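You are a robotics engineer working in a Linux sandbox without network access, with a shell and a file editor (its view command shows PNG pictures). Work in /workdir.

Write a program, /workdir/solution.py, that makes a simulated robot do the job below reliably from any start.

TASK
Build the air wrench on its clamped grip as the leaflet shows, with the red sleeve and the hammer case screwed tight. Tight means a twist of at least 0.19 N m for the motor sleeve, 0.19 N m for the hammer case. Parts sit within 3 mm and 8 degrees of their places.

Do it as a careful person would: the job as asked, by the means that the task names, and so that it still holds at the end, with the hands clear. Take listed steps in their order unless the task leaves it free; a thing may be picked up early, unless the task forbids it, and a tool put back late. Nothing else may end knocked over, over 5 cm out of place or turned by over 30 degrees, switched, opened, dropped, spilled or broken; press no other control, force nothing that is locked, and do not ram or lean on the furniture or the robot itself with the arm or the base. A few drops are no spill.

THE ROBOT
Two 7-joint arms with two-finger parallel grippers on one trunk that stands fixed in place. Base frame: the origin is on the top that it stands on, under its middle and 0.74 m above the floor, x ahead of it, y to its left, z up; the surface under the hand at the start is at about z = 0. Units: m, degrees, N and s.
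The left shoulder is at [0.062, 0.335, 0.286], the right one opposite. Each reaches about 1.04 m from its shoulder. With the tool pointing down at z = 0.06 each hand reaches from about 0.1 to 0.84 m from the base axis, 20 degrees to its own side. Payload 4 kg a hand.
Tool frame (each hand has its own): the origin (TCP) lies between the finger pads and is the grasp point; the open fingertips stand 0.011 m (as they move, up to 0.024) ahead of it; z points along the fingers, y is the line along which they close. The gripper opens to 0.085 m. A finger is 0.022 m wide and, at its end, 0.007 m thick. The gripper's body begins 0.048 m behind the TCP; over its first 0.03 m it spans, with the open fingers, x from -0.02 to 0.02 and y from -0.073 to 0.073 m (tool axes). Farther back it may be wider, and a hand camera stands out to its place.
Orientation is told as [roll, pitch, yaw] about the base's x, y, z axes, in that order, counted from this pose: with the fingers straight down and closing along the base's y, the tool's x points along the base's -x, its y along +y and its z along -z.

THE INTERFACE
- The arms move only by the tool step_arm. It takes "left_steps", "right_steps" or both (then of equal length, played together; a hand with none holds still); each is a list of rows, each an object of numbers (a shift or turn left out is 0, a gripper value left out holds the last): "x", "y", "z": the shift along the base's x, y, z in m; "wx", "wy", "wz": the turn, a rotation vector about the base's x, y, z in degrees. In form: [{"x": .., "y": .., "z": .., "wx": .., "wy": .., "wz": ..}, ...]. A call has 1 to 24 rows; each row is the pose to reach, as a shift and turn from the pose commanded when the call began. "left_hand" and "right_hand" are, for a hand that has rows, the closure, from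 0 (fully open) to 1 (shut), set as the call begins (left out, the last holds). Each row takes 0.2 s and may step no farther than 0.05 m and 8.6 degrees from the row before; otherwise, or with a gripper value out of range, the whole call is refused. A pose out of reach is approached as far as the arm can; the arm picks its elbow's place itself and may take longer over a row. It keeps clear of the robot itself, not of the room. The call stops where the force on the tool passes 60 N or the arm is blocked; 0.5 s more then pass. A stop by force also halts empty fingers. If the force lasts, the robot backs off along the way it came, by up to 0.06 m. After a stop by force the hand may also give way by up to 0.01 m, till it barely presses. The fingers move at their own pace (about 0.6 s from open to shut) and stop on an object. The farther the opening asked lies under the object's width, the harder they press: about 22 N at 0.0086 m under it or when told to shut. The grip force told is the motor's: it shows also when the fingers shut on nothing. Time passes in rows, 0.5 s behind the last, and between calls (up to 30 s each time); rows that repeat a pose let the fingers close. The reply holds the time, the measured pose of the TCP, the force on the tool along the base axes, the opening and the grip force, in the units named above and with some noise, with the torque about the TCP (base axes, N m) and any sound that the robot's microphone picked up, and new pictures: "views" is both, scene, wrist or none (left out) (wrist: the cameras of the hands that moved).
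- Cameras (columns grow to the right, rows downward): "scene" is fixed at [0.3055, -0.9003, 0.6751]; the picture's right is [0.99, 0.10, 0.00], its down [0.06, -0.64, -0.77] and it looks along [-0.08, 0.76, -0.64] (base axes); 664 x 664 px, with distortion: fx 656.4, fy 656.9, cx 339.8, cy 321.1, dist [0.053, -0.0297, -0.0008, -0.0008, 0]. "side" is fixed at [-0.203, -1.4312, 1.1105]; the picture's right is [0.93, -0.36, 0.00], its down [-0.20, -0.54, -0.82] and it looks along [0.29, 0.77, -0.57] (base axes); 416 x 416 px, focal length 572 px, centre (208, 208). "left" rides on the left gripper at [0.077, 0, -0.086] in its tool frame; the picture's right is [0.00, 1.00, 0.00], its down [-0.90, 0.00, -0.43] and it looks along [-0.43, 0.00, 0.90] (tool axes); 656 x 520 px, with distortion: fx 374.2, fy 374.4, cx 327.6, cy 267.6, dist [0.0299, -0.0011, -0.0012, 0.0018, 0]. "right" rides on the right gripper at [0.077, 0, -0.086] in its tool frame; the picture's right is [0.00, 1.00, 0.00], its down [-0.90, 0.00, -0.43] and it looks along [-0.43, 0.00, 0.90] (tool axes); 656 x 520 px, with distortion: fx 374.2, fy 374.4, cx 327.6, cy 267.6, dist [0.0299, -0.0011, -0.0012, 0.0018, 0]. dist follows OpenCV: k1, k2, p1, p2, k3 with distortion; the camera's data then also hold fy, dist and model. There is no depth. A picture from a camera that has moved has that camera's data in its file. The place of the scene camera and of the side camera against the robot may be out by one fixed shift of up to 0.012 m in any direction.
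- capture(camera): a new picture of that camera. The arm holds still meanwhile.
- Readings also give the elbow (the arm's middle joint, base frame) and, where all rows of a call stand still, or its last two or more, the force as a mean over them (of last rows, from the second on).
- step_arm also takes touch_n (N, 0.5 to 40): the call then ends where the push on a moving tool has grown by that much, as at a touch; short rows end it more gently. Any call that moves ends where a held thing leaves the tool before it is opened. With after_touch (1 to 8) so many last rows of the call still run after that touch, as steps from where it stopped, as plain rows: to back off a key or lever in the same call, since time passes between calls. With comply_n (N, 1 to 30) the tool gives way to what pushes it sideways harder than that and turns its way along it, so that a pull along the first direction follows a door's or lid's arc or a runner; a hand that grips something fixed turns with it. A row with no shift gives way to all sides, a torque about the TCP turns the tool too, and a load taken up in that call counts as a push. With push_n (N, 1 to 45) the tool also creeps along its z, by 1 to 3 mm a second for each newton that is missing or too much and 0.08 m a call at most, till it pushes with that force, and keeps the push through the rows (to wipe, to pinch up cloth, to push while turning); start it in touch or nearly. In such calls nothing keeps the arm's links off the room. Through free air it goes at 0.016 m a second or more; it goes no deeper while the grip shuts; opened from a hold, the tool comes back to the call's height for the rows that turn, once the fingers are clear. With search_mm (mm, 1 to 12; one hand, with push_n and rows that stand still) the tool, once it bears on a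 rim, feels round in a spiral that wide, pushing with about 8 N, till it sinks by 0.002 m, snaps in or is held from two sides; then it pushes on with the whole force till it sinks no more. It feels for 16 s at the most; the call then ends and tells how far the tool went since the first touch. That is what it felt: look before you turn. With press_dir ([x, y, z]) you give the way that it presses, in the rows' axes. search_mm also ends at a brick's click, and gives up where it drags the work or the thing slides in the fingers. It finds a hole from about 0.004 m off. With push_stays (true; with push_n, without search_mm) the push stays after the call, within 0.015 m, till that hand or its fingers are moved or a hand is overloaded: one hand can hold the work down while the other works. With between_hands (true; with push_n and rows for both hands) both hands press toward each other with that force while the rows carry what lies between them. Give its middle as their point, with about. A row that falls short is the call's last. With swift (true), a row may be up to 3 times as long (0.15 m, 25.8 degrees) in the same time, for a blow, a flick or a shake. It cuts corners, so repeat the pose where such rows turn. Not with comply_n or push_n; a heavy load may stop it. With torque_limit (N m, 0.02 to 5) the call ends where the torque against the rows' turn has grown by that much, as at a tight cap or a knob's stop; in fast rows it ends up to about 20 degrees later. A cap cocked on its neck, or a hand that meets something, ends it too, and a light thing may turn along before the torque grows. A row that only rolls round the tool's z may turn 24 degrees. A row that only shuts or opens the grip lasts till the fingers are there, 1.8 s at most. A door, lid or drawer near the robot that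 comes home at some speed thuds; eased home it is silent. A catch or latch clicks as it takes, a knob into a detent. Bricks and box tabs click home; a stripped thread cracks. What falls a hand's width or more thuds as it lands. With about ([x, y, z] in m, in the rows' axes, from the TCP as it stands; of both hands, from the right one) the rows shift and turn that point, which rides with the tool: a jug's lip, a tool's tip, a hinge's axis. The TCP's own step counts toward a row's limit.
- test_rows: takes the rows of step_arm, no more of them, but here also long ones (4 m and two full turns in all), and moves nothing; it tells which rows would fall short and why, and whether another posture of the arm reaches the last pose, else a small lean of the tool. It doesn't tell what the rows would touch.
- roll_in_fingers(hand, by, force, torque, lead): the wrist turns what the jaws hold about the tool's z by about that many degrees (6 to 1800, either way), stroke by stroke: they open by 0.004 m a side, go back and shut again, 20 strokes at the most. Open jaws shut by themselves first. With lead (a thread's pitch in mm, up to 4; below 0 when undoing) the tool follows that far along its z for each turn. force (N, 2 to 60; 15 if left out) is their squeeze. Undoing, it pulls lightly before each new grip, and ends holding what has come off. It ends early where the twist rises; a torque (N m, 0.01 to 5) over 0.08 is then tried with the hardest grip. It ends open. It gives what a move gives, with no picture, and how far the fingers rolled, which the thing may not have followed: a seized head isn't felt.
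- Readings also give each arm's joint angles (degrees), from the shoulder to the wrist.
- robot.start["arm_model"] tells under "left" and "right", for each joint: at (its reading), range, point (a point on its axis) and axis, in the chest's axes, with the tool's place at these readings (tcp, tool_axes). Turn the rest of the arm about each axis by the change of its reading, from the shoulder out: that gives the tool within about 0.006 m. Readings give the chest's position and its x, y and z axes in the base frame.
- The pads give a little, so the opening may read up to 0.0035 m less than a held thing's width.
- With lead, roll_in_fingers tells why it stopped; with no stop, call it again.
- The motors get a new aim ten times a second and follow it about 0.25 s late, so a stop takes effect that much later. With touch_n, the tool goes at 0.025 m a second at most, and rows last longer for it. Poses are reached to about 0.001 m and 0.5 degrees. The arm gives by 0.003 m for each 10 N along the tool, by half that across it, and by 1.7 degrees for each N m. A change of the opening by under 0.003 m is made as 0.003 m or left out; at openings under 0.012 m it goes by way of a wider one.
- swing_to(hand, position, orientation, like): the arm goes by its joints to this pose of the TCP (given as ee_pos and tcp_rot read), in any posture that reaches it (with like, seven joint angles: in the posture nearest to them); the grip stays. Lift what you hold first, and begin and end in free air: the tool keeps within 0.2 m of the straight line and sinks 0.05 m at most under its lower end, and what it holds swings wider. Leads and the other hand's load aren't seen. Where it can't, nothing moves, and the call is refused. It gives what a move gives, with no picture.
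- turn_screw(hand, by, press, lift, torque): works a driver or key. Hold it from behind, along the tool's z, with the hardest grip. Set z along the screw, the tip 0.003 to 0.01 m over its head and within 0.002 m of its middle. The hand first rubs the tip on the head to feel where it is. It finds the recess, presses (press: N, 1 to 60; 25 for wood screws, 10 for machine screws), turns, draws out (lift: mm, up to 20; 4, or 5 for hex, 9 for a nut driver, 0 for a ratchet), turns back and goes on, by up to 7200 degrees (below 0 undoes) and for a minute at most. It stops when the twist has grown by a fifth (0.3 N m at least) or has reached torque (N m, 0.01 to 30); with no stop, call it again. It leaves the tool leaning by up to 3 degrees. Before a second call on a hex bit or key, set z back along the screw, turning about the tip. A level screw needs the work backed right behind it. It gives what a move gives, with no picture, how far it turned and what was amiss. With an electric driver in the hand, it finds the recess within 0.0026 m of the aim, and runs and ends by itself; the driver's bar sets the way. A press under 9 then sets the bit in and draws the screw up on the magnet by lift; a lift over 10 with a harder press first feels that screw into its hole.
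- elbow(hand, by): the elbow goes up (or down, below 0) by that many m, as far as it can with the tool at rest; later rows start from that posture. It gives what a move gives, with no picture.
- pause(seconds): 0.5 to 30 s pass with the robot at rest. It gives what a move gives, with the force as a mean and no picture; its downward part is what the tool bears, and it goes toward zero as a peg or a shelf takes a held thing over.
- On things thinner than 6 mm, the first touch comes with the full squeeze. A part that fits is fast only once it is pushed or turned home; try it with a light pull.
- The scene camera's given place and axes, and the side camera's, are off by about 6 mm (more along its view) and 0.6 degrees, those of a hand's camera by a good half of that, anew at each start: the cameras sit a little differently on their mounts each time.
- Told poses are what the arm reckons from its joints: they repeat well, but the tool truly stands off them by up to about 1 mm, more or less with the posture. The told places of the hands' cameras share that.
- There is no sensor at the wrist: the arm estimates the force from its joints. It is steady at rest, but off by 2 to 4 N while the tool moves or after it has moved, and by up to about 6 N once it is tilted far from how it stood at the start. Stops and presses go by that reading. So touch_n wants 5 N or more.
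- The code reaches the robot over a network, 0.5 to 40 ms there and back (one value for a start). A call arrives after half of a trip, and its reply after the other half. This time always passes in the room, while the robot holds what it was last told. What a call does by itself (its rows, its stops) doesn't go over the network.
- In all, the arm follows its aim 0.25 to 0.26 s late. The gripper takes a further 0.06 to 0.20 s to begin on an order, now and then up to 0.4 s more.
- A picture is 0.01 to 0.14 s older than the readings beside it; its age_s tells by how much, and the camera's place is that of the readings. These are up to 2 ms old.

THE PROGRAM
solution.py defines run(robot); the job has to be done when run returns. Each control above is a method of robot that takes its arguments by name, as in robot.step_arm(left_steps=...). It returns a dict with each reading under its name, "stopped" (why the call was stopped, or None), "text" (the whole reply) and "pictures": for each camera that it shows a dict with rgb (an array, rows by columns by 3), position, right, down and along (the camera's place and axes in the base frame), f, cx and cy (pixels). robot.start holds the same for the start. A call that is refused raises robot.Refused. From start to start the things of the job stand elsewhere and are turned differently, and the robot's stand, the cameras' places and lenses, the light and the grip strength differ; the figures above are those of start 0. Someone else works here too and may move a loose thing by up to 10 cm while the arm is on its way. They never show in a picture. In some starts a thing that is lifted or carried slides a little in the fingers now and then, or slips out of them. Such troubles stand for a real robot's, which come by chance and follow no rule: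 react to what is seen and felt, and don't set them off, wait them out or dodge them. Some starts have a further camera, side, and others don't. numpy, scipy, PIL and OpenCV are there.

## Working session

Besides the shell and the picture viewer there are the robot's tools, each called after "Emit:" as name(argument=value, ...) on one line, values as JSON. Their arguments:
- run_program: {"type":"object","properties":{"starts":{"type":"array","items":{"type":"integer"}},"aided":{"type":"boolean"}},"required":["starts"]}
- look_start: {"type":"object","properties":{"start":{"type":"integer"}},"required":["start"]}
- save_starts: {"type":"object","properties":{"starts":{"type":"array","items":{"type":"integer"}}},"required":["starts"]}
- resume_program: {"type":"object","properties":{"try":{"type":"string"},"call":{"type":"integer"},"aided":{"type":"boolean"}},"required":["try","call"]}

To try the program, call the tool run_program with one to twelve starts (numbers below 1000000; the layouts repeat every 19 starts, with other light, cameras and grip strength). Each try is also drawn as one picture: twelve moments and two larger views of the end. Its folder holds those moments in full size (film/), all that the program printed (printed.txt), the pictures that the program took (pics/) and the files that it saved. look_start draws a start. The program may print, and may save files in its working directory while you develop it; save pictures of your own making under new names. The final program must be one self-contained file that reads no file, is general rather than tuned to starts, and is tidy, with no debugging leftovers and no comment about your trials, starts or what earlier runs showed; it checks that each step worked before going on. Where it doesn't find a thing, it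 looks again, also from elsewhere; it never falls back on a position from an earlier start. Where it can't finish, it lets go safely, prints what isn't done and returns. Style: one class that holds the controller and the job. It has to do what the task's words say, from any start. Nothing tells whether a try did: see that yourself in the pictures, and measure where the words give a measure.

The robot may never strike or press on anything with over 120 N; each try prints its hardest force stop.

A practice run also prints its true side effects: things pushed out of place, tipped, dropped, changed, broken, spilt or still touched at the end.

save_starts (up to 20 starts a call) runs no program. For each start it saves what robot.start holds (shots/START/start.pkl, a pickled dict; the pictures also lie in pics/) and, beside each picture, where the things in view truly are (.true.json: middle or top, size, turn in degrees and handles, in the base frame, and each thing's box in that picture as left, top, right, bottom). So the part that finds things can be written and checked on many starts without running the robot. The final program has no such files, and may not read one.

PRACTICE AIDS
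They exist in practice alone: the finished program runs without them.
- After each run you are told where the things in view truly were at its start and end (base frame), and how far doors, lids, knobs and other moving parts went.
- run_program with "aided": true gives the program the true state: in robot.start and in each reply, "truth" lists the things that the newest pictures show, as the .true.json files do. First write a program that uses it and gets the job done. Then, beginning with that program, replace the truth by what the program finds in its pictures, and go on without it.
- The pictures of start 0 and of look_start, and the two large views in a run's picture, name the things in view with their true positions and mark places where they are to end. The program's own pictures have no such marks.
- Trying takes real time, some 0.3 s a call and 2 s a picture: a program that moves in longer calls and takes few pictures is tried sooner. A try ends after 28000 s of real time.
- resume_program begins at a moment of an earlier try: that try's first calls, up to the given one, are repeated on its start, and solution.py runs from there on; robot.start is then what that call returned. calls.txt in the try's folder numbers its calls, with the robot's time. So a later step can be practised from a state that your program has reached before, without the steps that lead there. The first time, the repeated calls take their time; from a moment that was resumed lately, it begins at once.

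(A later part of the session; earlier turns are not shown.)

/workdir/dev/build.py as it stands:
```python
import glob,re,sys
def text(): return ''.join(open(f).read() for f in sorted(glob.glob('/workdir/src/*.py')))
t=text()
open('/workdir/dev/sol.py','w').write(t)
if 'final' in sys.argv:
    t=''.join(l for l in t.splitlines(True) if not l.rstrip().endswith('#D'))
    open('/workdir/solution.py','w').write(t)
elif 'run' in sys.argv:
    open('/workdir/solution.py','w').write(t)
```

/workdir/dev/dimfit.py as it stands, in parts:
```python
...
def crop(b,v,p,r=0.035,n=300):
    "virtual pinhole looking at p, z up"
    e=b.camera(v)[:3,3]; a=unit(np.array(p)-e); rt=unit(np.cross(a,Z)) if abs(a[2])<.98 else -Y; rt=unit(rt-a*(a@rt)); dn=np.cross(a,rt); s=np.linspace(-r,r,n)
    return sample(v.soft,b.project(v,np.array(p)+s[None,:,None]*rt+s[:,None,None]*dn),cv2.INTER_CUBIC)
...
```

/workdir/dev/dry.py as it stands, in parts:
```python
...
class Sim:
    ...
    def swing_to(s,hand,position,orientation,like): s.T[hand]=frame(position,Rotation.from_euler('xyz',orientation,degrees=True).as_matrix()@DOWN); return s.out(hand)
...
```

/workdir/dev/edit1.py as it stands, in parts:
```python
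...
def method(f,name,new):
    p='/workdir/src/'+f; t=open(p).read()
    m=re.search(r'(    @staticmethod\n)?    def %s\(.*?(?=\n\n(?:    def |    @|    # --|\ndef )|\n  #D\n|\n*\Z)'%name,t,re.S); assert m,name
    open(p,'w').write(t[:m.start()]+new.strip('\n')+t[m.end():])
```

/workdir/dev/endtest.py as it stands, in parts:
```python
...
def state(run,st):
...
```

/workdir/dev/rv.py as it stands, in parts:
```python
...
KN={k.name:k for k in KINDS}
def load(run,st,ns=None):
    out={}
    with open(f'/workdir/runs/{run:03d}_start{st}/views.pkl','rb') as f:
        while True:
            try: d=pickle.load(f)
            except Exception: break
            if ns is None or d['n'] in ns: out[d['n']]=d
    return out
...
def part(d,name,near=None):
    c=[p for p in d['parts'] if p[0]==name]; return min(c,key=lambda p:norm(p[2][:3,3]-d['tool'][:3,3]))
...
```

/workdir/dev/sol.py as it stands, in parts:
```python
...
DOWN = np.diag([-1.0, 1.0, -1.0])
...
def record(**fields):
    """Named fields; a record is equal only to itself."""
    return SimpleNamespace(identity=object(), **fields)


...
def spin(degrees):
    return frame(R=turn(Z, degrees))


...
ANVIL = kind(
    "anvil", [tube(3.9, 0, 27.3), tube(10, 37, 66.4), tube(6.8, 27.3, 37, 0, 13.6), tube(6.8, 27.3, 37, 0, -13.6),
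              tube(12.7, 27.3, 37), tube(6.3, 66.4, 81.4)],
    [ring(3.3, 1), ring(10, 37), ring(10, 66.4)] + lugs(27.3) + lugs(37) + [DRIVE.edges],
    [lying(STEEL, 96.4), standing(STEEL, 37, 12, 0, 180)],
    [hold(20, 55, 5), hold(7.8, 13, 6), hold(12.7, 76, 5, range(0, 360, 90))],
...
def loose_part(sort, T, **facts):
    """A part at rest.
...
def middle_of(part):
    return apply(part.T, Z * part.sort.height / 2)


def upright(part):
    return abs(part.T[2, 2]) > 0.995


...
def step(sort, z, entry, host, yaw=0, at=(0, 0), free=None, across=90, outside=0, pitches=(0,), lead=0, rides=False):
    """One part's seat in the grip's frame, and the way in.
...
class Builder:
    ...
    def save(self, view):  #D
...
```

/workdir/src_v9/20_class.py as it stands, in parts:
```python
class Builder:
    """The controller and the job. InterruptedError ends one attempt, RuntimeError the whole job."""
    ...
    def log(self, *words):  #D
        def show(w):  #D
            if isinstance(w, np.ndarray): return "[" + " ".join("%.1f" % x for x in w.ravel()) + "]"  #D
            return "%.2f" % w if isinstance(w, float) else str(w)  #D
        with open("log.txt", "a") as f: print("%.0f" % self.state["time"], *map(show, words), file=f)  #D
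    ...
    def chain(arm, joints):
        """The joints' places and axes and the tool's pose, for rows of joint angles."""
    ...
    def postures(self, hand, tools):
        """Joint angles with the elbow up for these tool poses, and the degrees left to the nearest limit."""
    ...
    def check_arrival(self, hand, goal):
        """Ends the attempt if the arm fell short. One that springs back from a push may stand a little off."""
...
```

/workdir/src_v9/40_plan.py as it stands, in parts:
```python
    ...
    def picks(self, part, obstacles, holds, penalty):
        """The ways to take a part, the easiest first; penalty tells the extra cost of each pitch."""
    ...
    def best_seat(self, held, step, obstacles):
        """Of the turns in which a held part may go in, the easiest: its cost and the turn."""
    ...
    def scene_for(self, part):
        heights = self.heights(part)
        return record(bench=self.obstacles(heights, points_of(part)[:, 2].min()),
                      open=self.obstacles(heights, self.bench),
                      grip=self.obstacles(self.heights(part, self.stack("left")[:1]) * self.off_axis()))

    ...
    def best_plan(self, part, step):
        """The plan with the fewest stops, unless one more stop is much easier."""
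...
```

```bash
cd /workdir/dev; cp -r ../src ../src_v10; cat > e_v11.py <<'E'
from edit1 import *
method('20_class.py','swing','''
    def swing(self, hand, goal, joints=None, splits=3):
        """Goes to a pose by the joints. A swing that is refused, or so wide that it would be rerouted, is halved."""
        joints = self.postures(hand, goal[None])[0] if joints is None else joints
        orientation = Rotation.from_matrix(goal[:3, :3] @ DOWN).as_euler("xyz", degrees=True)
        path = np.linspace(self.joints(hand), joints, 21)[:, 0]
        tools = self.chain(self.arm[hand], path)[2]
        way = tools[:, :3, 3]
        bulge, sag = norm(way - np.linspace(way[0], way[-1], 21), axis=1).max(), min(way[::20, 2]) - min(way[:, 2])
        before, t0 = self.joints(hand), self.state["time"]  #D
        if not splits or bulge < 0.17 and sag < 0.035:
            try:
                self.state = self.robot.swing_to(hand=hand, position=goal[:3, 3].tolist(),
                                                 orientation=orientation.tolist(), like=joints[0].tolist())
            except self.robot.Refused:
                self.log("REFUSED", self.joints(hand), joints)  #D
                if not splits:
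                    raise
            else:
                self.log("    swing", hand, abs(self.joints(hand) - before).max(), self.state["time"] - t0, self.joints(hand), abs(self.joints(hand) - joints).max())  #D
                self.check_arrival(hand, goal)
                return
        self.log("    halved", bulge, sag)  #D
        self.swing(hand, tools[10], path[10:11], splits - 1)
        self.swing(hand, goal, joints, splits - 1)
''')
method('40_plan.py','direct_pick','''
    def direct_pick(self, part, step, scene):
        """The easiest pick from which the part can go straight in, if there is one.

        A lying anvil rocks on its lugs, so a pick that leaves no room for that costs more.
        """
        seats, best = {}, record(cost=np.inf)
        rolls = (0, -7, 7) if part.sort is ANVIL and not upright(part) else (0,)
        for pick in self.picks(part, scene.bench, step.sort.holds[:1],
                               lambda pitch: np.where(np.isin(pitch, step.pitches), 0, np.inf)):
            if pick.cost < best.cost and not (step.lead and pick.grasp[2]):
                key = pick.hand, pick.grasp[0] % (step.sort.period or 10), *pick.grasp[1:]
                if key not in seats:
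                    holds = [record(hand=pick.hand, hold=pick.hold, T=pick.T @ spin(roll)) for roll in rolls]
                    costs = [self.best_seat(held, step, scene.grip)[0] for held in holds]
                    seats[key] = costs[0] + 4 * np.isinf(costs).any()
                pick.cost += seats[key]
                best = min(best, pick, key=lambda option: option.cost)
        return best if np.isfinite(best.cost) else None
''')
E
python3 e_v11.py; cd ..; python3 dev/build.py; cd dev; cat > an1.py <<'E'
from rv import *
import time,glob,re
class FakeRobot:
    class Refused(Exception): pass
    def __init__(s,st): s.start=pickle.load(open(f'../shots/{st%19}/start.pkl','rb'))
for dd in sorted(glob.glob('/workdir/runs/029_start*')):
    st=int(dd.split('start')[-1]); L=open(dd+'/log.txt').read().split('\n')
    k=[k for k,l in enumerate(L) if 'PICK anvil' in l]
    k=[j for j in k if any('PICK spring' in l for l in L[:j])][0]
    n=[int(l.split()[-1]) for l in L[:k] if ' look ' in l][-1]
    D=load(29,st,[17,n]); d=D[n]; b=Builder(FakeRobot(st)); b.log=lambda *a:None
    b.mount=d['mount']; b.grip=d['grip']; b.bench=d['bench']; b.room,b.wood=D[17]['room']
    for s,(nm,seat) in zip(b.steps,d['stack']): s.done=True; s.seat=seat
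    b.parts=[loose_part(KN[nm],T) for nm,_,T in d['parts']]; b.parked={'right','left'}
    p=[p for p in b.parts if p.sort is ANVIL][0]; step=b.steps[-2]
    t=time.time(); pick=b.best_plan(p,step); print(st,L[k]); print('    ->',pick.hand,pick.grasp,'%.1f'%pick.cost,pick.target and middle_of(pick.target)*1e3,'%.1fs'%(time.time()-t))
    last=pick if not pick.target else b.direct_pick(pick.target,step,b.scene_for(p))
    if last:
        sc=b.scene_for(p); print('      ',last.hand,last.grasp,'%.1f'%last.cost,[round(float(b.best_seat(record(hand=last.hand,hold=last.hold,T=last.T@spin(r)),step,sc.grip)[0]),1) for r in (-14,-7,0,7,14)])
E
python3 an1.py
```

```text
5013 1012 PICK anvil 96.40 [399.7 -478.4 12.2] right 20.00 [270.0 -105.0 0.0] 7.17 33.00 [260.0 40.0 12.2]
    -> right [ 270. -105.    0.] 7.2 [260.   40.   12.2] 1.5s
       left [100.  50.   0.] 12.1 [3.8, 4.0, 4.4, 4.9, inf]
5014 1093 PICK anvil 96.40 [166.5 -343.7 12.2] left 20.00 [270.0 -40.0 0.0] 10.09 33.00 None
    -> left [270. -40.   0.] 10.4 None 0.5s
       left [270. -40.   0.] 10.4 [3.6, 3.6, 3.6, 3.8, 3.9]
5015 1028 PICK anvil 96.34 [511.8 -505.2 12.2] right 20.00 [270.0 -40.0 0.0] 11.21 33.00 None
    -> right [270. -40.   0.] 11.5 None 0.4s
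       right [270. -40.   0.] 11.5 [4.3, 4.2, 4.1, 4.0, 4.0]
5016 851 PICK anvil 96.40 [412.8 -350.1 12.2] left 20.00 [270.0 -45.0 0.0] 11.36 33.00 None
    -> right [90. 90.  0.] 6.3 [260.   40.   12.2] 1.9s
       left [100.  55.   0.] 12.5 [4.5, 4.8, 5.2, 5.7, inf]
5017 879 PICK anvil 96.40 [337.2 -305.5 12.2] left 20.00 [270.0 -90.0 0.0] 6.13 33.00 [180.0 -0.0 12.2]
    -> left [270. -90.   0.] 6.4 [260.   40.   12.2] 1.0s
       right [270. -45.   0.] 12.4 [inf, 5.1, 5.0, 4.9, 4.7]
5018 972 PICK anvil 96.31 [488.7 -231.3 12.3] right 7.80 [270.0 -90.0 8.0] 9.30 20.80 [240.0 180.0 12.2]
    -> right [270. -90.   8.] 9.6 [ 560.  -340.    12.2] 2.1s
       left [270. -45.   0.] 10.5 [4.2, 4.3, 4.5, 4.6, 4.8]
5019 886 PICK anvil 96.40 [147.1 -273.4 12.2] right 20.00 [240.0 -130.0 0.0] 12.18 33.00 [280.0 -140.0 12.5]
    -> right [ 240. -130.    0.] 12.5 [ 280.  -140.    12.5] 1.4s
       right [60. 55.  0.] 11.5 [5.5, 5.3, 5.1, 4.9, 4.8]
5020 982 PICK anvil 96.23 [338.7 -255.8 12.3] left 20.00 [270.0 -90.0 0.0] 5.98 33.00 [480.0 260.0 12.2]
    -> left [270. -90.   0.] 6.0 [480.  260.   12.2] 1.8s
       right [270. -45.   0.] 11.4 [5.0, 4.9, 4.7, 4.6, 4.5]
5021 1118 PICK anvil 96.40 [174.5 -337.7 12.2] left 20.00 [270.0 -45.0 0.0] 11.50 33.00 None
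    -> left [270. -45.   0.] 11.8 None 0.5s
       left [270. -45.   0.] 11.8 [4.2, 4.2, 4.3, 4.4, 4.6]
5022 890 PICK anvil 96.38 [631.0 -396.8 12.2] right 20.00 [90.0 105.0 0.0] 6.06 33.00 [260.0 120.0 12.2]
    -> right [ 90. 105.   0.] 6.4 [260.   40.   12.2] 2.4s
       right [270. -45.   0.] 12.1 [inf, 5.1, 5.0, 4.9, 4.7]
5023 927 PICK anvil 96.40 [487.9 -335.4 12.2] right 20.00 [90.0 90.0 0.0] 5.87 33.00 [560.0 -340.0 12.2]
    -> right [90. 90.  0.] 6.2 [ 560.  -340.    12.2] 1.7s
       left [270. -40.   0.] 11.6 [3.6, 3.7, 3.8, 3.9, 4.0]
5029 955 PICK anvil 96.42 [453.4 -39.2 12.2] left 20.00 [280.0 -90.0 0.0] 5.99 33.00 [260.0 40.0 12.2]
    -> right [100. 105.   0.] 6.2 [200.    80.    12.19] 2.2s
       left [100.  50.   0.] 10.7 [3.8, 4.0, 4.3, 4.9, inf]
```

```bash
cd /workdir; python3 dev/build.py run; cd dev; timeout 500 python3 dry.py 0 2>&1 | tail -8; cd ..; python3 dev/build.py final; python3 dev/lint.py | tail -20; grep -c "#D" solution.py; awk 'length>120' solution.py | wc -l; wc -l solution.py; grep -n "open(\|pickle\|import os\|getcwd" solution.py
```

```text
0 True 92 looks 16s ['  watch 6.29137799286998']
[3, 3, 3, 3, 3]
unused local raking leans
unused local genexpr .0
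unused local stand_in views
unused local views_from obstacles
unused local genexpr .0
unused local genexpr .0
unused local verify spot
unused local verify others
unused local choose places
unused local genexpr .0
unused local genexpr .0
unused local genexpr .0
unused local follow_anvil seat
unused local genexpr .0
unused local proud seat
unused local genexpr .0
unused local genexpr .0
unused globals ['run']
unused methods {'__init__'}
stored not loaded set() loaded not stored set()
0
0
2161 solution.py
```

```bash
cd /workdir; cp solution.py solution_v11_final.py; python3 -c "import ast;ast.parse(open('solution.py').read())"; df -h /workdir | tail -1
```

```text
/dev/vda        252G   15G   67G  18% /
```

Emit:
run_program(starts=[5030,5031,5032,5033,5034,5035,5036,5037,5038,5039,5040,5041], aided=false)

```text
start 5030: the program ran to its end; ended at 1406 s after 839 calls; force stops 0; side effects: none; picture: runs/030_start5030/film.png
truly, at the start (base frame, m): sealed bearing middle [0.511, -0.11, 0.005], turned 90.0 degrees; sealed bearing middle [0.122, 0.102, 0.005], turned -171.0 degrees; bronze end plate middle [0.316, -0.012, 0.006], turned -128.0 degrees; vane rotor middle [0.214, -0.136, 0.041], turned 26.0 degrees; motor cylinder middle [0.472, 0.278, 0.02], turned 26.0 degrees; vane middle [0.39, 0.216, 0.023], turned 9.0 degrees; vane middle [0.396, 0.181, 0.023], turned 9.0 degrees; vane middle [0.401, 0.147, 0.023], turned 9.0 degrees; vane middle [0.407, 0.112, 0.023], turned 9.0 degrees; vane middle [0.412, 0.077, 0.023], turned 9.0 degrees; vane middle [0.418, 0.043, 0.023], turned 9.0 degrees; alloy end plate middle [0.492, 0.066, 0.006], turned -98.0 degrees; hammer cage middle [0.161, -0.289, 0.022], turned 29.0 degrees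; cam bush middle [0.418, -0.306, 0.006], turned -88.0 degrees; hammer pin middle [0.426, -0.356, 0.015], turned -118.0 degrees; hammer pin middle [0.213, -0.419, 0.015], turned 48.0 degrees
truly, at the end (base frame, m): sealed bearing middle [0.303, -0.125, 0.043], turned 48.0 degrees; bronze end plate middle [0.303, -0.125, 0.048], turned -81.0 degrees; vane rotor middle [0.302, -0.125, 0.082], turned 41.0 degrees; motor cylinder middle [0.302, -0.124, 0.074], turned -81.0 degrees; vane middle [0.287, -0.128, 0.074], turned 11.0 degrees; alloy end plate middle [0.303, -0.124, 0.1], turned -81.0 degrees; hammer cage middle [0.303, -0.124, 0.132], turned 98.0 degrees; cam bush middle [0.303, -0.124, 0.13], turned -52.0 degrees; hammer pin middle [0.305, -0.14, 0.139], turned -86.0 degrees; hammer pin middle [0.3, -0.109, 0.139], turned 119.0 degrees; cam spring middle [0.303, -0.125, 0.145], turned -27.0 degrees; drive anvil middle [0.303, -0.124, 0.169], turned -80.0 degrees; motor sleeve middle [0.302, -0.125, 0.075], turned -10.0 degrees; hammer case middle [0.302, -0.125, 0.149], turned -169.0 degrees; green cell middle [0.401, -0.601, 0.025], turned -81.0 degrees; green cell middle [0.408, -0.643, 0.025], turned -81.0 degrees
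Trying again: the anvil sits awry in the fingers

start 5031: the program ran to its end; ended at 1403 s after 812 calls; force stops 0; side effects: none; picture: runs/030_start5031/film.png
truly, at the start (base frame, m): sealed bearing middle [0.313, 0.104, 0.005], turned 41.0 degrees; sealed bearing middle [0.47, 0.265, 0.005], turned 177.0 degrees; bronze end plate middle [0.101, 0.202, 0.006], turned -29.0 degrees; vane rotor middle [0.541, -0.348, 0.041], turned -105.0 degrees; motor cylinder middle [0.274, 0.246, 0.02], turned 155.0 degrees; vane middle [0.34, 0.266, 0.023], turned 9.0 degrees; vane middle [0.346, 0.231, 0.023], turned 9.0 degrees; vane middle [0.351, 0.197, 0.023], turned 9.0 degrees; vane middle [0.357, 0.162, 0.023], turned 9.0 degrees; vane middle [0.362, 0.127, 0.023], turned 9.0 degrees; vane middle [0.368, 0.093, 0.023], turned 9.0 degrees; alloy end plate middle [0.417, 0.043, 0.006], turned -157.0 degrees; hammer cage middle [0.216, 0.123, 0.022], turned -101.0 degrees; cam bush middle [0.308, -0.331, 0.006], turned -149.0 degrees; hammer pin middle [0.382, -0.461, 0.015], turned -62.0 degrees; hammer pin middle [0.536, -0.3, 0.015], turned 55.0 degrees
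truly, at the end (base frame, m): sealed bearing middle [0.252, -0.075, 0.105], turned 60.0 degrees; sealed bearing middle [0.253, -0.074, 0.043], turned 106.0 degrees; bronze end plate middle [0.253, -0.074, 0.048], turned 99.0 degrees; vane rotor middle [0.252, -0.075, 0.082], turned -25.0 degrees; motor cylinder middle [0.252, -0.075, 0.074], turned 98.0 degrees; vane middle [0.26, -0.085, 0.074], turned -56.0 degrees; vane middle [0.247, -0.087, 0.074], turned -117.0 degrees; vane middle [0.258, -0.063, 0.074], turned 65.0 degrees; vane middle [0.266, -0.073, 0.074], turned 7.0 degrees; vane middle [0.238, -0.076, 0.074], turned 6.0 degrees; vane middle [0.244, -0.063, 0.074], turned -55.0 degrees; alloy end plate middle [0.252, -0.075, 0.1], turned 99.0 degrees; hammer cage middle [0.253, -0.074, 0.132], turned -81.0 degrees; cam bush middle [0.253, -0.074, 0.13], turned -142.0 degrees; hammer pin middle [0.25, -0.059, 0.139], turned 74.0 degrees; hammer pin middle [0.255, -0.09, 0.139], turned 104.0 degrees

start 5032: the program ran to its end; ended at 1515 s after 858 calls; force stops 0; side effects: none; picture: runs/030_start5032/film.png
truly, at the start (base frame, m): sealed bearing middle [0.475, 0.048, 0.005], turned -113.0 degrees; sealed bearing middle [0.222, -0.139, 0.005], turned -91.0 degrees; bronze end plate middle [0.449, -0.035, 0.006], turned 31.0 degrees; vane rotor middle [0.264, -0.416, 0.041], turned -169.0 degrees; motor cylinder middle [0.178, 0.2, 0.02], turned 27.0 degrees; vane middle [0.39, 0.216, 0.023], turned 9.0 degrees; vane middle [0.396, 0.181, 0.023], turned 9.0 degrees; vane middle [0.401, 0.147, 0.023], turned 9.0 degrees; vane middle [0.407, 0.112, 0.023], turned 9.0 degrees; vane middle [0.412, 0.077, 0.023], turned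 9.0 degrees; vane middle [0.418, 0.043, 0.023], turned 9.0 degrees; alloy end plate middle [0.309, 0.25, 0.006], turned -137.0 degrees; hammer cage middle [0.305, -0.215, 0.022], turned -62.0 degrees; cam bush middle [0.232, -0.07, 0.006], turned 118.0 degrees; hammer pin middle [0.465, -0.49, 0.015], turned -106.0 degrees; hammer pin middle [0.348, -0.282, 0.015], turned -158.0 degrees
truly, at the end (base frame, m): sealed bearing middle [0.302, -0.125, 0.043], turned 145.0 degrees; sealed bearing middle [0.302, -0.125, 0.105], turned -122.0 degrees; bronze end plate middle [0.303, -0.125, 0.048], turned 99.0 degrees; vane rotor middle [0.302, -0.125, 0.082], turned -141.0 degrees; motor cylinder middle [0.303, -0.124, 0.074], turned 99.0 degrees; alloy end plate middle [0.302, -0.125, 0.1], turned 99.0 degrees; hammer cage middle [0.302, -0.124, 0.132], turned -81.0 degrees; cam bush middle [0.302, -0.124, 0.13], turned 137.0 degrees; cam spring middle [0.302, -0.124, 0.145], turned 83.0 degrees; drive anvil middle [0.302, -0.125, 0.169], turned -81.0 degrees; motor sleeve middle [0.302, -0.125, 0.075], turned -11.0 degrees; hammer case middle [0.302, -0.125, 0.149], turned 33.0 degrees; green cell middle [0.401, -0.601, 0.025], turned -81.0 degrees; green cell middle [0.408, -0.643, 0.025], turned -81.0 degrees; green cell middle [0.454, -0.593, 0.025], turned -81.0 degrees; green cell middle [0.461, -0.634, 0.025], turned -81.0 degrees
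Trying again: the pin is not in the fingers
Trying again: the anvil has moved

start 5033: the program ran to its end; ended at 1495 s after 860 calls; force stops 0; side effects: none; picture: runs/030_start5033/film.png
truly, at the start (base frame, m): sealed bearing middle [0.049, 0.091, 0.005], turned 153.0 degrees; sealed bearing middle [0.192, 0.445, 0.005], turned -54.0 degrees; bronze end plate middle [0.089, -0.133, 0.006], turned -118.0 degrees; vane rotor middle [0.258, 0.096, 0.041], turned -146.0 degrees; motor cylinder middle [0.17, 0.156, 0.02], turned 91.0 degrees; vane middle [0.29, 0.316, 0.023], turned 9.0 degrees; vane middle [0.296, 0.281, 0.023], turned 9.0 degrees; vane middle [0.301, 0.247, 0.023], turned 9.0 degrees; vane middle [0.307, 0.212, 0.023], turned 9.0 degrees; vane middle [0.312, 0.177, 0.023], turned 9.0 degrees; vane middle [0.318, 0.143, 0.023], turned 9.0 degrees; alloy end plate middle [0.159, 0.298, 0.006], turned 152.0 degrees; hammer cage middle [0.131, 0.028, 0.022], turned -17.0 degrees; cam bush middle [0.235, -0.244, 0.006], turned 99.0 degrees; hammer pin middle [0.272, -0.255, 0.015], turned 29.0 degrees; hammer pin middle [0.271, -0.226, 0.015], turned -46.0 degrees
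truly, at the end (base frame, m): sealed bearing middle [0.203, -0.024, 0.105], turned -145.0 degrees; bronze end plate middle [0.202, -0.024, 0.048], turned 99.0 degrees; vane rotor middle [0.203, -0.024, 0.082], turned -141.0 degrees; motor cylinder middle [0.203, -0.024, 0.074], turned 99.0 degrees; alloy end plate middle [0.203, -0.024, 0.1], turned 99.0 degrees; hammer cage middle [0.203, -0.024, 0.132], turned -81.0 degrees; cam bush middle [0.203, -0.024, 0.13], turned 102.0 degrees; drive anvil middle [0.203, -0.024, 0.169], turned -84.0 degrees; motor sleeve middle [0.202, -0.025, 0.075], turned 49.0 degrees; hammer case middle [0.202, -0.025, 0.149], turned -10.0 degrees; green cell middle [0.308, -0.543, 0.025], turned -81.0 degrees; green cell middle [0.301, -0.501, 0.025], turned -81.0 degrees; green cell middle [0.361, -0.534, 0.025], turned -81.0 degrees; green cell middle [0.354, -0.493, 0.025], turned -81.0 degrees; green cell middle [0.314, -0.584, 0.025], turned -81.0 degrees; green cell middle [0.368, -0.576, 0.025], turned -81.0 degrees
Trying again: the bearing is not where it was
Trying again: the sleeve is not in the fingers

start 5034: the program ran to its end; ended at 1388 s after 815 calls; force stops 0; side effects: none; picture: runs/030_start5034/film.png
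truly, at the start (base frame, m): sealed bearing middle [0.078, -0.009, 0.005], turned -109.0 degrees; sealed bearing middle [0.39, -0.245, 0.005], turned -3.0 degrees; bronze end plate middle [0.459, -0.039, 0.006], turned 68.0 degrees; vane rotor middle [0.291, -0.53, 0.041], turned -87.0 degrees; motor cylinder middle [0.297, 0.058, 0.02], turned 30.0 degrees; vane middle [0.39, 0.216, 0.023], turned 9.0 degrees; vane middle [0.396, 0.181, 0.023], turned 9.0 degrees; vane middle [0.401, 0.147, 0.023], turned 9.0 degrees; vane middle [0.407, 0.112, 0.023], turned 9.0 degrees; vane middle [0.412, 0.077, 0.023], turned 9.0 degrees; vane middle [0.418, 0.043, 0.023], turned 9.0 degrees; alloy end plate middle [0.208, 0.211, 0.006], turned 178.0 degrees; hammer cage middle [0.139, 0.039, 0.022], turned -167.0 degrees; cam bush middle [0.635, -0.291, 0.006], turned 178.0 degrees; hammer pin middle [0.373, -0.384, 0.015], turned 176.0 degrees; hammer pin middle [0.268, -0.444, 0.015], turned 90.0 degrees
truly, at the end (base frame, m): sealed bearing middle [0.302, -0.125, 0.105], turned -101.0 degrees; sealed bearing middle [0.303, -0.125, 0.043], turned -43.0 degrees; bronze end plate middle [0.303, -0.125, 0.048], turned 99.0 degrees; vane rotor middle [0.302, -0.125, 0.082], turned -22.0 degrees; motor cylinder middle [0.302, -0.125, 0.074], turned 99.0 degrees; vane middle [0.297, -0.138, 0.074], turned -111.0 degrees; vane middle [0.31, -0.135, 0.074], turned -53.0 degrees; vane middle [0.288, -0.127, 0.074], turned 8.0 degrees; vane middle [0.308, -0.112, 0.074], turned 64.0 degrees; vane middle [0.294, -0.114, 0.074], turned 129.0 degrees; vane middle [0.315, -0.123, 0.074], turned 7.0 degrees; alloy end plate middle [0.302, -0.124, 0.1], turned -81.0 degrees;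 hammer cage middle [0.303, -0.125, 0.132], turned 99.0 degrees; cam bush middle [0.303, -0.125, 0.13], turned 93.0 degrees; hammer pin middle [0.3, -0.11, 0.139], turned 153.0 degrees; cam spring middle [0.303, -0.125, 0.145], turned 137.0 degrees

start 5035: the program ran to its end; ended at 1296 s after 769 calls; force stops 0; side effects: none; picture: runs/030_start5035/film.png
truly, at the start (base frame, m): sealed bearing middle [0.203, -0.113, 0.005], turned 110.0 degrees; sealed bearing middle [0.382, -0.182, 0.005], turned -67.0 degrees; bronze end plate middle [0.497, 0.121, 0.006], turned -7.0 degrees; vane rotor middle [0.408, -0.006, 0.041], turned -143.0 degrees; motor cylinder middle [0.24, 0.125, 0.02], turned 80.0 degrees; vane middle [0.39, 0.216, 0.023], turned 9.0 degrees; vane middle [0.396, 0.181, 0.023], turned 9.0 degrees; vane middle [0.401, 0.147, 0.023], turned 9.0 degrees; vane middle [0.407, 0.112, 0.023], turned 9.0 degrees; vane middle [0.412, 0.077, 0.023], turned 9.0 degrees; vane middle [0.418, 0.043, 0.023], turned 9.0 degrees; alloy end plate middle [0.285, 0.262, 0.006], turned -58.0 degrees; hammer cage middle [0.188, -0.281, 0.022], turned 112.0 degrees; cam bush middle [0.342, -0.23, 0.006], turned -24.0 degrees; hammer pin middle [0.422, -0.165, 0.015], turned -155.0 degrees; hammer pin middle [0.218, -0.381, 0.015], turned 102.0 degrees
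truly, at the end (base frame, m): sealed bearing middle [0.302, -0.125, 0.043], turned 99.0 degrees; sealed bearing middle [0.302, -0.125, 0.105], turned -56.0 degrees; bronze end plate middle [0.302, -0.125, 0.048], turned -81.0 degrees; vane rotor middle [0.302, -0.125, 0.082], turned -141.0 degrees; motor cylinder middle [0.302, -0.125, 0.074], turned 99.0 degrees; vane middle [0.297, -0.138, 0.074], turned -111.0 degrees; vane middle [0.31, -0.135, 0.074], turned -50.0 degrees; vane middle [0.307, -0.112, 0.074], turned 71.0 degrees; vane middle [0.314, -0.122, 0.074], turned 9.0 degrees; alloy end plate middle [0.302, -0.125, 0.1], turned -81.0 degrees; hammer cage middle [0.302, -0.125, 0.132], turned 99.0 degrees; cam bush middle [0.302, -0.125, 0.13], turned -21.0 degrees; cam spring middle [0.302, -0.125, 0.145], turned 89.0 degrees; drive anvil middle [0.302, -0.125, 0.169], turned -82.0 degrees; motor sleeve middle [0.302, -0.125, 0.075], turned -68.0 degrees; hammer case middle [0.302, -0.125, 0.149], turned -171.0 degrees
Trying again: the vane sits awry in the fingers

start 5036: the program ran to its end; ended at 2102 s after 969 calls; force stops 0; side effects: none; picture: runs/030_start5036/film.png
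truly, at the start (base frame, m): sealed bearing middle [0.459, 0.147, 0.005], turned -13.0 degrees; sealed bearing middle [0.51, 0.296, 0.005], turned -111.0 degrees; bronze end plate middle [0.207, 0.066, 0.006], turned 155.0 degrees; vane rotor middle [0.359, -0.027, 0.041], turned -53.0 degrees; motor cylinder middle [0.187, 0.183, 0.02], turned 48.0 degrees; vane middle [0.39, 0.216, 0.023], turned 9.0 degrees; vane middle [0.396, 0.181, 0.023], turned 9.0 degrees; vane middle [0.401, 0.147, 0.023], turned 9.0 degrees; vane middle [0.407, 0.112, 0.023], turned 9.0 degrees; vane middle [0.412, 0.077, 0.023], turned 9.0 degrees; vane middle [0.418, 0.043, 0.023], turned 9.0 degrees; alloy end plate middle [0.242, -0.215, 0.006], turned 165.0 degrees; hammer cage middle [0.406, -0.191, 0.022], turned -167.0 degrees; cam bush middle [0.163, -0.03, 0.006], turned 139.0 degrees; hammer pin middle [0.381, -0.451, 0.015], turned -50.0 degrees; hammer pin middle [0.648, -0.424, 0.015], turned -129.0 degrees
truly, at the end (base frame, m): sealed bearing middle [0.303, -0.124, 0.105], turned 76.0 degrees; sealed bearing middle [0.303, -0.124, 0.043], turned 167.0 degrees; bronze end plate middle [0.303, -0.125, 0.048], turned 99.0 degrees; vane rotor middle [0.303, -0.124, 0.082], turned -79.0 degrees; motor cylinder middle [0.303, -0.125, 0.074], turned 99.0 degrees; vane middle [0.298, -0.137, 0.074], turned -110.0 degrees; vane middle [0.311, -0.134, 0.074], turned -48.0 degrees; vane middle [0.29, -0.127, 0.074], turned 9.0 degrees; vane middle [0.294, -0.114, 0.074], turned 130.0 degrees; vane middle [0.307, -0.112, 0.074], turned 71.0 degrees; vane middle [0.317, -0.122, 0.074], turned 10.0 degrees; alloy end plate middle [0.303, -0.124, 0.1], turned 99.0 degrees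; hammer cage middle [0.303, -0.124, 0.132], turned 99.0 degrees; cam bush middle [0.303, -0.124, 0.13], turned 156.0 degrees; hammer pin middle [0.3, -0.108, 0.139], turned -2.0 degrees; hammer pin middle [0.305, -0.139, 0.139], turned -93.0 degrees
Trying again: the sleeve is not in the fingers
Trying again: the bush is not where it was
Trying again: the bush can't be reached
Trying again: the bush is not where it was
Trying again: the bush is not where it was
Trying again: the bush is not between the fingers
Trying again: the bush is not where it was
Trying again: the bush can't be reached
Trying again: the bush is not where it was
Trying again: the case is not in the fingers

start 5037: the program ran to its end; ended at 1438 s after 826 calls; force stops 0; side effects: none; picture: runs/030_start5037/film.png
truly, at the start (base frame, m): sealed bearing middle [0.311, 0.18, 0.005], turned -35.0 degrees; sealed bearing middle [0.024, 0.177, 0.005], turned 124.0 degrees; bronze end plate middle [0.431, 0.019, 0.006], turned 3.0 degrees; vane rotor middle [0.431, 0.128, 0.041], turned 20.0 degrees; motor cylinder middle [0.204, 0.284, 0.02], turned -114.0 degrees; vane middle [0.34, 0.366, 0.023], turned 9.0 degrees; vane middle [0.346, 0.331, 0.023], turned 9.0 degrees; vane middle [0.351, 0.297, 0.023], turned 9.0 degrees; vane middle [0.357, 0.262, 0.023], turned 9.0 degrees; vane middle [0.362, 0.227, 0.023], turned 9.0 degrees; vane middle [0.368, 0.193, 0.023], turned 9.0 degrees; alloy end plate middle [0.251, -0.156, 0.006], turned -23.0 degrees; hammer cage middle [0.312, -0.064, 0.022], turned 128.0 degrees; cam bush middle [0.299, 0.122, 0.006], turned 48.0 degrees; hammer pin middle [0.338, -0.199, 0.015], turned 107.0 degrees; hammer pin middle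 [0.376, -0.159, 0.015], turned 46.0 degrees
truly, at the end (base frame, m): sealed bearing middle [0.253, 0.026, 0.043], turned 3.0 degrees; sealed bearing middle [0.252, 0.026, 0.105], turned -147.0 degrees; bronze end plate middle [0.252, 0.026, 0.048], turned 99.0 degrees; vane rotor middle [0.252, 0.026, 0.082], turned 39.0 degrees; motor cylinder middle [0.252, 0.026, 0.074], turned -81.0 degrees; alloy end plate middle [0.253, 0.026, 0.1], turned -81.0 degrees; hammer cage middle [0.253, 0.026, 0.132], turned 99.0 degrees; cam spring middle [0.252, 0.026, 0.145], turned -81.0 degrees; drive anvil middle [0.252, 0.026, 0.169], turned -83.0 degrees; motor sleeve middle [0.252, 0.025, 0.075], turned 18.0 degrees; hammer case middle [0.252, 0.025, 0.149], turned -73.0 degrees; green cell middle [0.364, -0.534, 0.025], turned -81.0 degrees; green cell middle [0.358, -0.493, 0.025], turned -81.0 degrees; green cell middle [0.371, -0.576, 0.025], turned -81.0 degrees; green cell middle [0.351, -0.451, 0.025], turned -81.0 degrees; green cell middle [0.418, -0.526, 0.025], turned -81.0 degrees
Trying again: the sleeve is not between the fingers

start 5038: the program ran to its end; ended at 1295 s after 742 calls; force stops 0; side effects: none; picture: runs/030_start5038/film.png
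truly, at the start (base frame, m): sealed bearing middle [0.273, 0.325, 0.005], turned 93.0 degrees; sealed bearing middle [0.273, 0.165, 0.005], turned -88.0 degrees; bronze end plate middle [0.3, -0.04, 0.006], turned 91.0 degrees; vane rotor middle [0.376, -0.084, 0.041], turned 150.0 degrees; motor cylinder middle [0.439, 0.28, 0.02], turned -21.0 degrees; vane middle [0.34, 0.366, 0.023], turned 9.0 degrees; vane middle [0.346, 0.331, 0.023], turned 9.0 degrees; vane middle [0.351, 0.297, 0.023], turned 9.0 degrees; vane middle [0.357, 0.262, 0.023], turned 9.0 degrees; vane middle [0.362, 0.227, 0.023], turned 9.0 degrees; vane middle [0.368, 0.193, 0.023], turned 9.0 degrees; alloy end plate middle [0.481, 0.373, 0.006], turned -170.0 degrees; hammer cage middle [0.136, -0.026, 0.022], turned -28.0 degrees; cam bush middle [0.437, 0.2, 0.006], turned -138.0 degrees; hammer pin middle [0.505, -0.279, 0.015], turned 40.0 degrees; hammer pin middle [0.326, -0.33, 0.015], turned -9.0 degrees
truly, at the end (base frame, m): sealed bearing middle [0.253, 0.026, 0.105], turned 112.0 degrees; sealed bearing middle [0.252, 0.026, 0.043], turned -59.0 degrees; bronze end plate middle [0.252, 0.026, 0.048], turned 99.0 degrees; vane rotor middle [0.252, 0.025, 0.082], turned 156.0 degrees; motor cylinder middle [0.252, 0.025, 0.074], turned -81.0 degrees; alloy end plate middle [0.252, 0.026, 0.1], turned 99.0 degrees; hammer cage middle [0.252, 0.025, 0.132], turned -82.0 degrees; cam bush middle [0.252, 0.026, 0.13], turned -118.0 degrees; hammer pin middle [0.255, 0.01, 0.139], turned 87.0 degrees; hammer pin middle [0.25, 0.041, 0.139], turned 42.0 degrees; cam spring middle [0.253, 0.026, 0.145], turned 172.0 degrees; drive anvil middle [0.252, 0.026, 0.169], turned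 -79.0 degrees; motor sleeve middle [0.252, 0.025, 0.075], turned 40.0 degrees; hammer case middle [0.252, 0.025, 0.149], turned -22.0 degrees; green cell middle [0.364, -0.534, 0.025], turned -81.0 degrees; green cell middle [0.358, -0.493, 0.025], turned -81.0 degrees

start 5039: the program ran to its end; ended at 1434 s after 818 calls; force stops 0; side effects: none; picture: runs/030_start5039/film.png
truly, at the start (base frame, m): sealed bearing middle [0.263, 0.014, 0.005], turned -15.0 degrees; sealed bearing middle [0.341, 0.02, 0.005], turned 128.0 degrees; bronze end plate middle [0.415, 0.009, 0.006], turned -142.0 degrees; vane rotor middle [0.254, -0.473, 0.041], turned 76.0 degrees; motor cylinder middle [0.258, 0.088, 0.02], turned 30.0 degrees; vane middle [0.34, 0.266, 0.023], turned 9.0 degrees; vane middle [0.346, 0.231, 0.023], turned 9.0 degrees; vane middle [0.351, 0.197, 0.023], turned 9.0 degrees; vane middle [0.357, 0.162, 0.023], turned 9.0 degrees; vane middle [0.362, 0.127, 0.023], turned 9.0 degrees; vane middle [0.368, 0.093, 0.023], turned 9.0 degrees; hammer cage middle [0.098, -0.052, 0.022], turned -15.0 degrees; cam bush middle [0.341, -0.334, 0.006], turned -78.0 degrees; hammer pin middle [0.295, -0.134, 0.015], turned -109.0 degrees; hammer pin middle [0.455, -0.054, 0.015], turned 123.0 degrees; cam spring middle [0.326, -0.126, 0.009], turned 83.0 degrees
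truly, at the end (base frame, m): sealed bearing middle [0.253, -0.075, 0.105], turned -86.0 degrees; sealed bearing middle [0.252, -0.075, 0.043], turned 118.0 degrees; bronze end plate middle [0.252, -0.075, 0.048], turned 99.0 degrees; vane rotor middle [0.252, -0.075, 0.082], turned 155.0 degrees; motor cylinder middle [0.252, -0.075, 0.074], turned 99.0 degrees; alloy end plate middle [0.253, -0.075, 0.1], turned -81.0 degrees; hammer cage middle [0.252, -0.075, 0.132], turned -80.0 degrees; cam bush middle [0.252, -0.075, 0.13], turned -32.0 degrees; hammer pin middle [0.249, -0.06, 0.139], turned -70.0 degrees; hammer pin middle [0.255, -0.09, 0.139], turned 114.0 degrees; cam spring middle [0.252, -0.075, 0.145], turned 30.0 degrees; drive anvil middle [0.252, -0.075, 0.169], turned -82.0 degrees; motor sleeve middle [0.252, -0.075, 0.075], turned 89.0 degrees; hammer case middle [0.252, -0.075, 0.149], turned -58.0 degrees; green cell middle [0.351, -0.551, 0.025], turned -81.0 degrees; green cell middle [0.358, -0.593, 0.025], turned -81.0 degrees
Trying again: the anvil has moved

start 5040: the program ran to its end; ended at 1426 s after 821 calls; force stops 0; side effects: none; picture: runs/030_start5040/film.png
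truly, at the start (base frame, m): sealed bearing middle [0.044, 0.231, 0.005], turned 110.0 degrees; sealed bearing middle [0.224, -0.127, 0.005], turned -127.0 degrees; bronze end plate middle [0.415, 0.305, 0.006], turned 43.0 degrees; vane rotor middle [0.361, -0.071, 0.041], turned -12.0 degrees; motor cylinder middle [0.094, 0.156, 0.02], turned 142.0 degrees; vane middle [0.29, 0.316, 0.023], turned 9.0 degrees; vane middle [0.296, 0.281, 0.023], turned 9.0 degrees; vane middle [0.301, 0.247, 0.023], turned 9.0 degrees; vane middle [0.307, 0.212, 0.023], turned 9.0 degrees; vane middle [0.312, 0.177, 0.023], turned 9.0 degrees; vane middle [0.318, 0.143, 0.023], turned 9.0 degrees; alloy end plate middle [0.153, 0.04, 0.006], turned 74.0 degrees; hammer cage middle [0.21, 0.22, 0.022], turned -110.0 degrees; cam bush middle [0.182, -0.209, 0.006], turned 113.0 degrees; hammer pin middle [0.431, -0.159, 0.015], turned -70.0 degrees; cam spring middle [0.147, -0.04, 0.009], turned 1.0 degrees
truly, at the end (base frame, m): sealed bearing middle [0.203, -0.025, 0.105], turned 149.0 degrees; sealed bearing middle [0.203, -0.025, 0.043], turned -138.0 degrees; bronze end plate middle [0.202, -0.025, 0.048], turned -81.0 degrees; vane rotor middle [0.203, -0.025, 0.082], turned -18.0 degrees; motor cylinder middle [0.202, -0.025, 0.074], turned -80.0 degrees; vane middle [0.212, -0.036, 0.074], turned 131.0 degrees; vane middle [0.198, -0.039, 0.074], turned 73.0 degrees; vane middle [0.217, -0.022, 0.074], turned 9.0 degrees; vane middle [0.207, -0.012, 0.074], turned 69.0 degrees; vane middle [0.188, -0.028, 0.074], turned 10.0 degrees; vane middle [0.193, -0.014, 0.074], turned 129.0 degrees; alloy end plate middle [0.203, -0.025, 0.1], turned 99.0 degrees; hammer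 cage middle [0.203, -0.025, 0.132], turned -82.0 degrees; cam bush middle [0.203, -0.025, 0.13], turned 90.0 degrees; hammer pin middle [0.2, -0.009, 0.139], turned 20.0 degrees; cam spring middle [0.203, -0.025, 0.145], turned -69.0 degrees

start 5041: the program ran to its end; ended at 1482 s after 850 calls; force stops 0; side effects: none; picture: runs/030_start5041/film.png
truly, at the start (base frame, m): sealed bearing middle [0.339, 0.2, 0.005], turned 79.0 degrees; sealed bearing middle [0.207, 0.018, 0.005], turned -35.0 degrees; bronze end plate middle [0.459, -0.171, 0.006], turned -10.0 degrees; vane rotor middle [0.37, -0.233, 0.041], turned -106.0 degrees; motor cylinder middle [0.35, 0.004, 0.02], turned -97.0 degrees; vane middle [0.39, 0.216, 0.023], turned 9.0 degrees; vane middle [0.396, 0.181, 0.023], turned 9.0 degrees; vane middle [0.401, 0.147, 0.023], turned 9.0 degrees; vane middle [0.407, 0.112, 0.023], turned 9.0 degrees; vane middle [0.412, 0.077, 0.023], turned 9.0 degrees; vane middle [0.418, 0.043, 0.023], turned 9.0 degrees; alloy end plate middle [0.19, 0.24, 0.006], turned 59.0 degrees; hammer cage middle [0.311, -0.33, 0.022], turned -57.0 degrees; cam bush middle [0.26, -0.552, 0.006], turned 112.0 degrees; hammer pin middle [0.424, -0.268, 0.015], turned -62.0 degrees; hammer pin middle [0.454, -0.119, 0.015], turned 73.0 degrees
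truly, at the end (base frame, m): sealed bearing middle [0.303, -0.124, 0.105], turned 37.0 degrees; sealed bearing middle [0.303, -0.124, 0.043], turned -57.0 degrees; bronze end plate middle [0.303, -0.124, 0.048], turned -81.0 degrees; vane rotor middle [0.303, -0.125, 0.082], turned -82.0 degrees; motor cylinder middle [0.303, -0.124, 0.074], turned -81.0 degrees; alloy end plate middle [0.303, -0.125, 0.1], turned 99.0 degrees; hammer cage middle [0.303, -0.124, 0.132], turned -81.0 degrees; cam bush middle [0.303, -0.124, 0.13], turned -164.0 degrees; cam spring middle [0.302, -0.124, 0.145], turned 106.0 degrees; drive anvil middle [0.303, -0.124, 0.169], turned -82.0 degrees; motor sleeve middle [0.302, -0.125, 0.075], turned -71.0 degrees; hammer case middle [0.302, -0.125, 0.149], turned 112.0 degrees; green cell middle [0.401, -0.601, 0.025], turned -81.0 degrees; green cell middle [0.408, -0.643, 0.025], turned -81.0 degrees; green cell middle [0.454, -0.593, 0.025], turned -81.0 degrees; green cell middle [0.461, -0.634, 0.025], turned -81.0 degrees
Trying again: the cylinder is not where it was
Trying again: the vane has moved
Trying again: the vane has moved
Trying again: the vane is not where it was
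Trying again: the anvil stood out of line
```

```bash
cd /workdir; python3 - <<'E'
from PIL import Image, ImageDraw
import glob
fs=sorted(glob.glob('runs/030_start*/film.png'))
print(Image.open(fs[0]).size)
M=Image.new('RGB',(1600,1200))
for k,f in enumerate(fs):
    im=Image.open(f).crop((120,600,520,1000)); ImageDraw.Draw(im).text((5,5),f.split('/')[1],fill='yellow'); M.paste(im,(k%4*400,k//4*400))
M.save('/tmp/end030.png')
E
ls runs/030_start5036; ls runs/030_start5036/pics | wc -l; head -5 runs/030_start5036/calls.txt; for d in runs/030_*; do echo $d $(grep -c -i "thud\|knock\|blocked\|crack" $d/calls.txt); done
```

```text
(1280, 1000)
calls.txt
film
film.png
pics
printed.txt
solution.py
384
1 6.1 s swing_to
2 15.0 s swing_to
3 17.1 s swing_to
4 17.1 s capture
5 19.6 s swing_to
runs/030_start5030 0
runs/030_start5031 0
runs/030_start5032 0
runs/030_start5033 0
runs/030_start5034 0
runs/030_start5035 0
runs/030_start5036 0
runs/030_start5037 0
runs/030_start5038 0
runs/030_start5039 0
runs/030_start5040 0
runs/030_start5041 0
```

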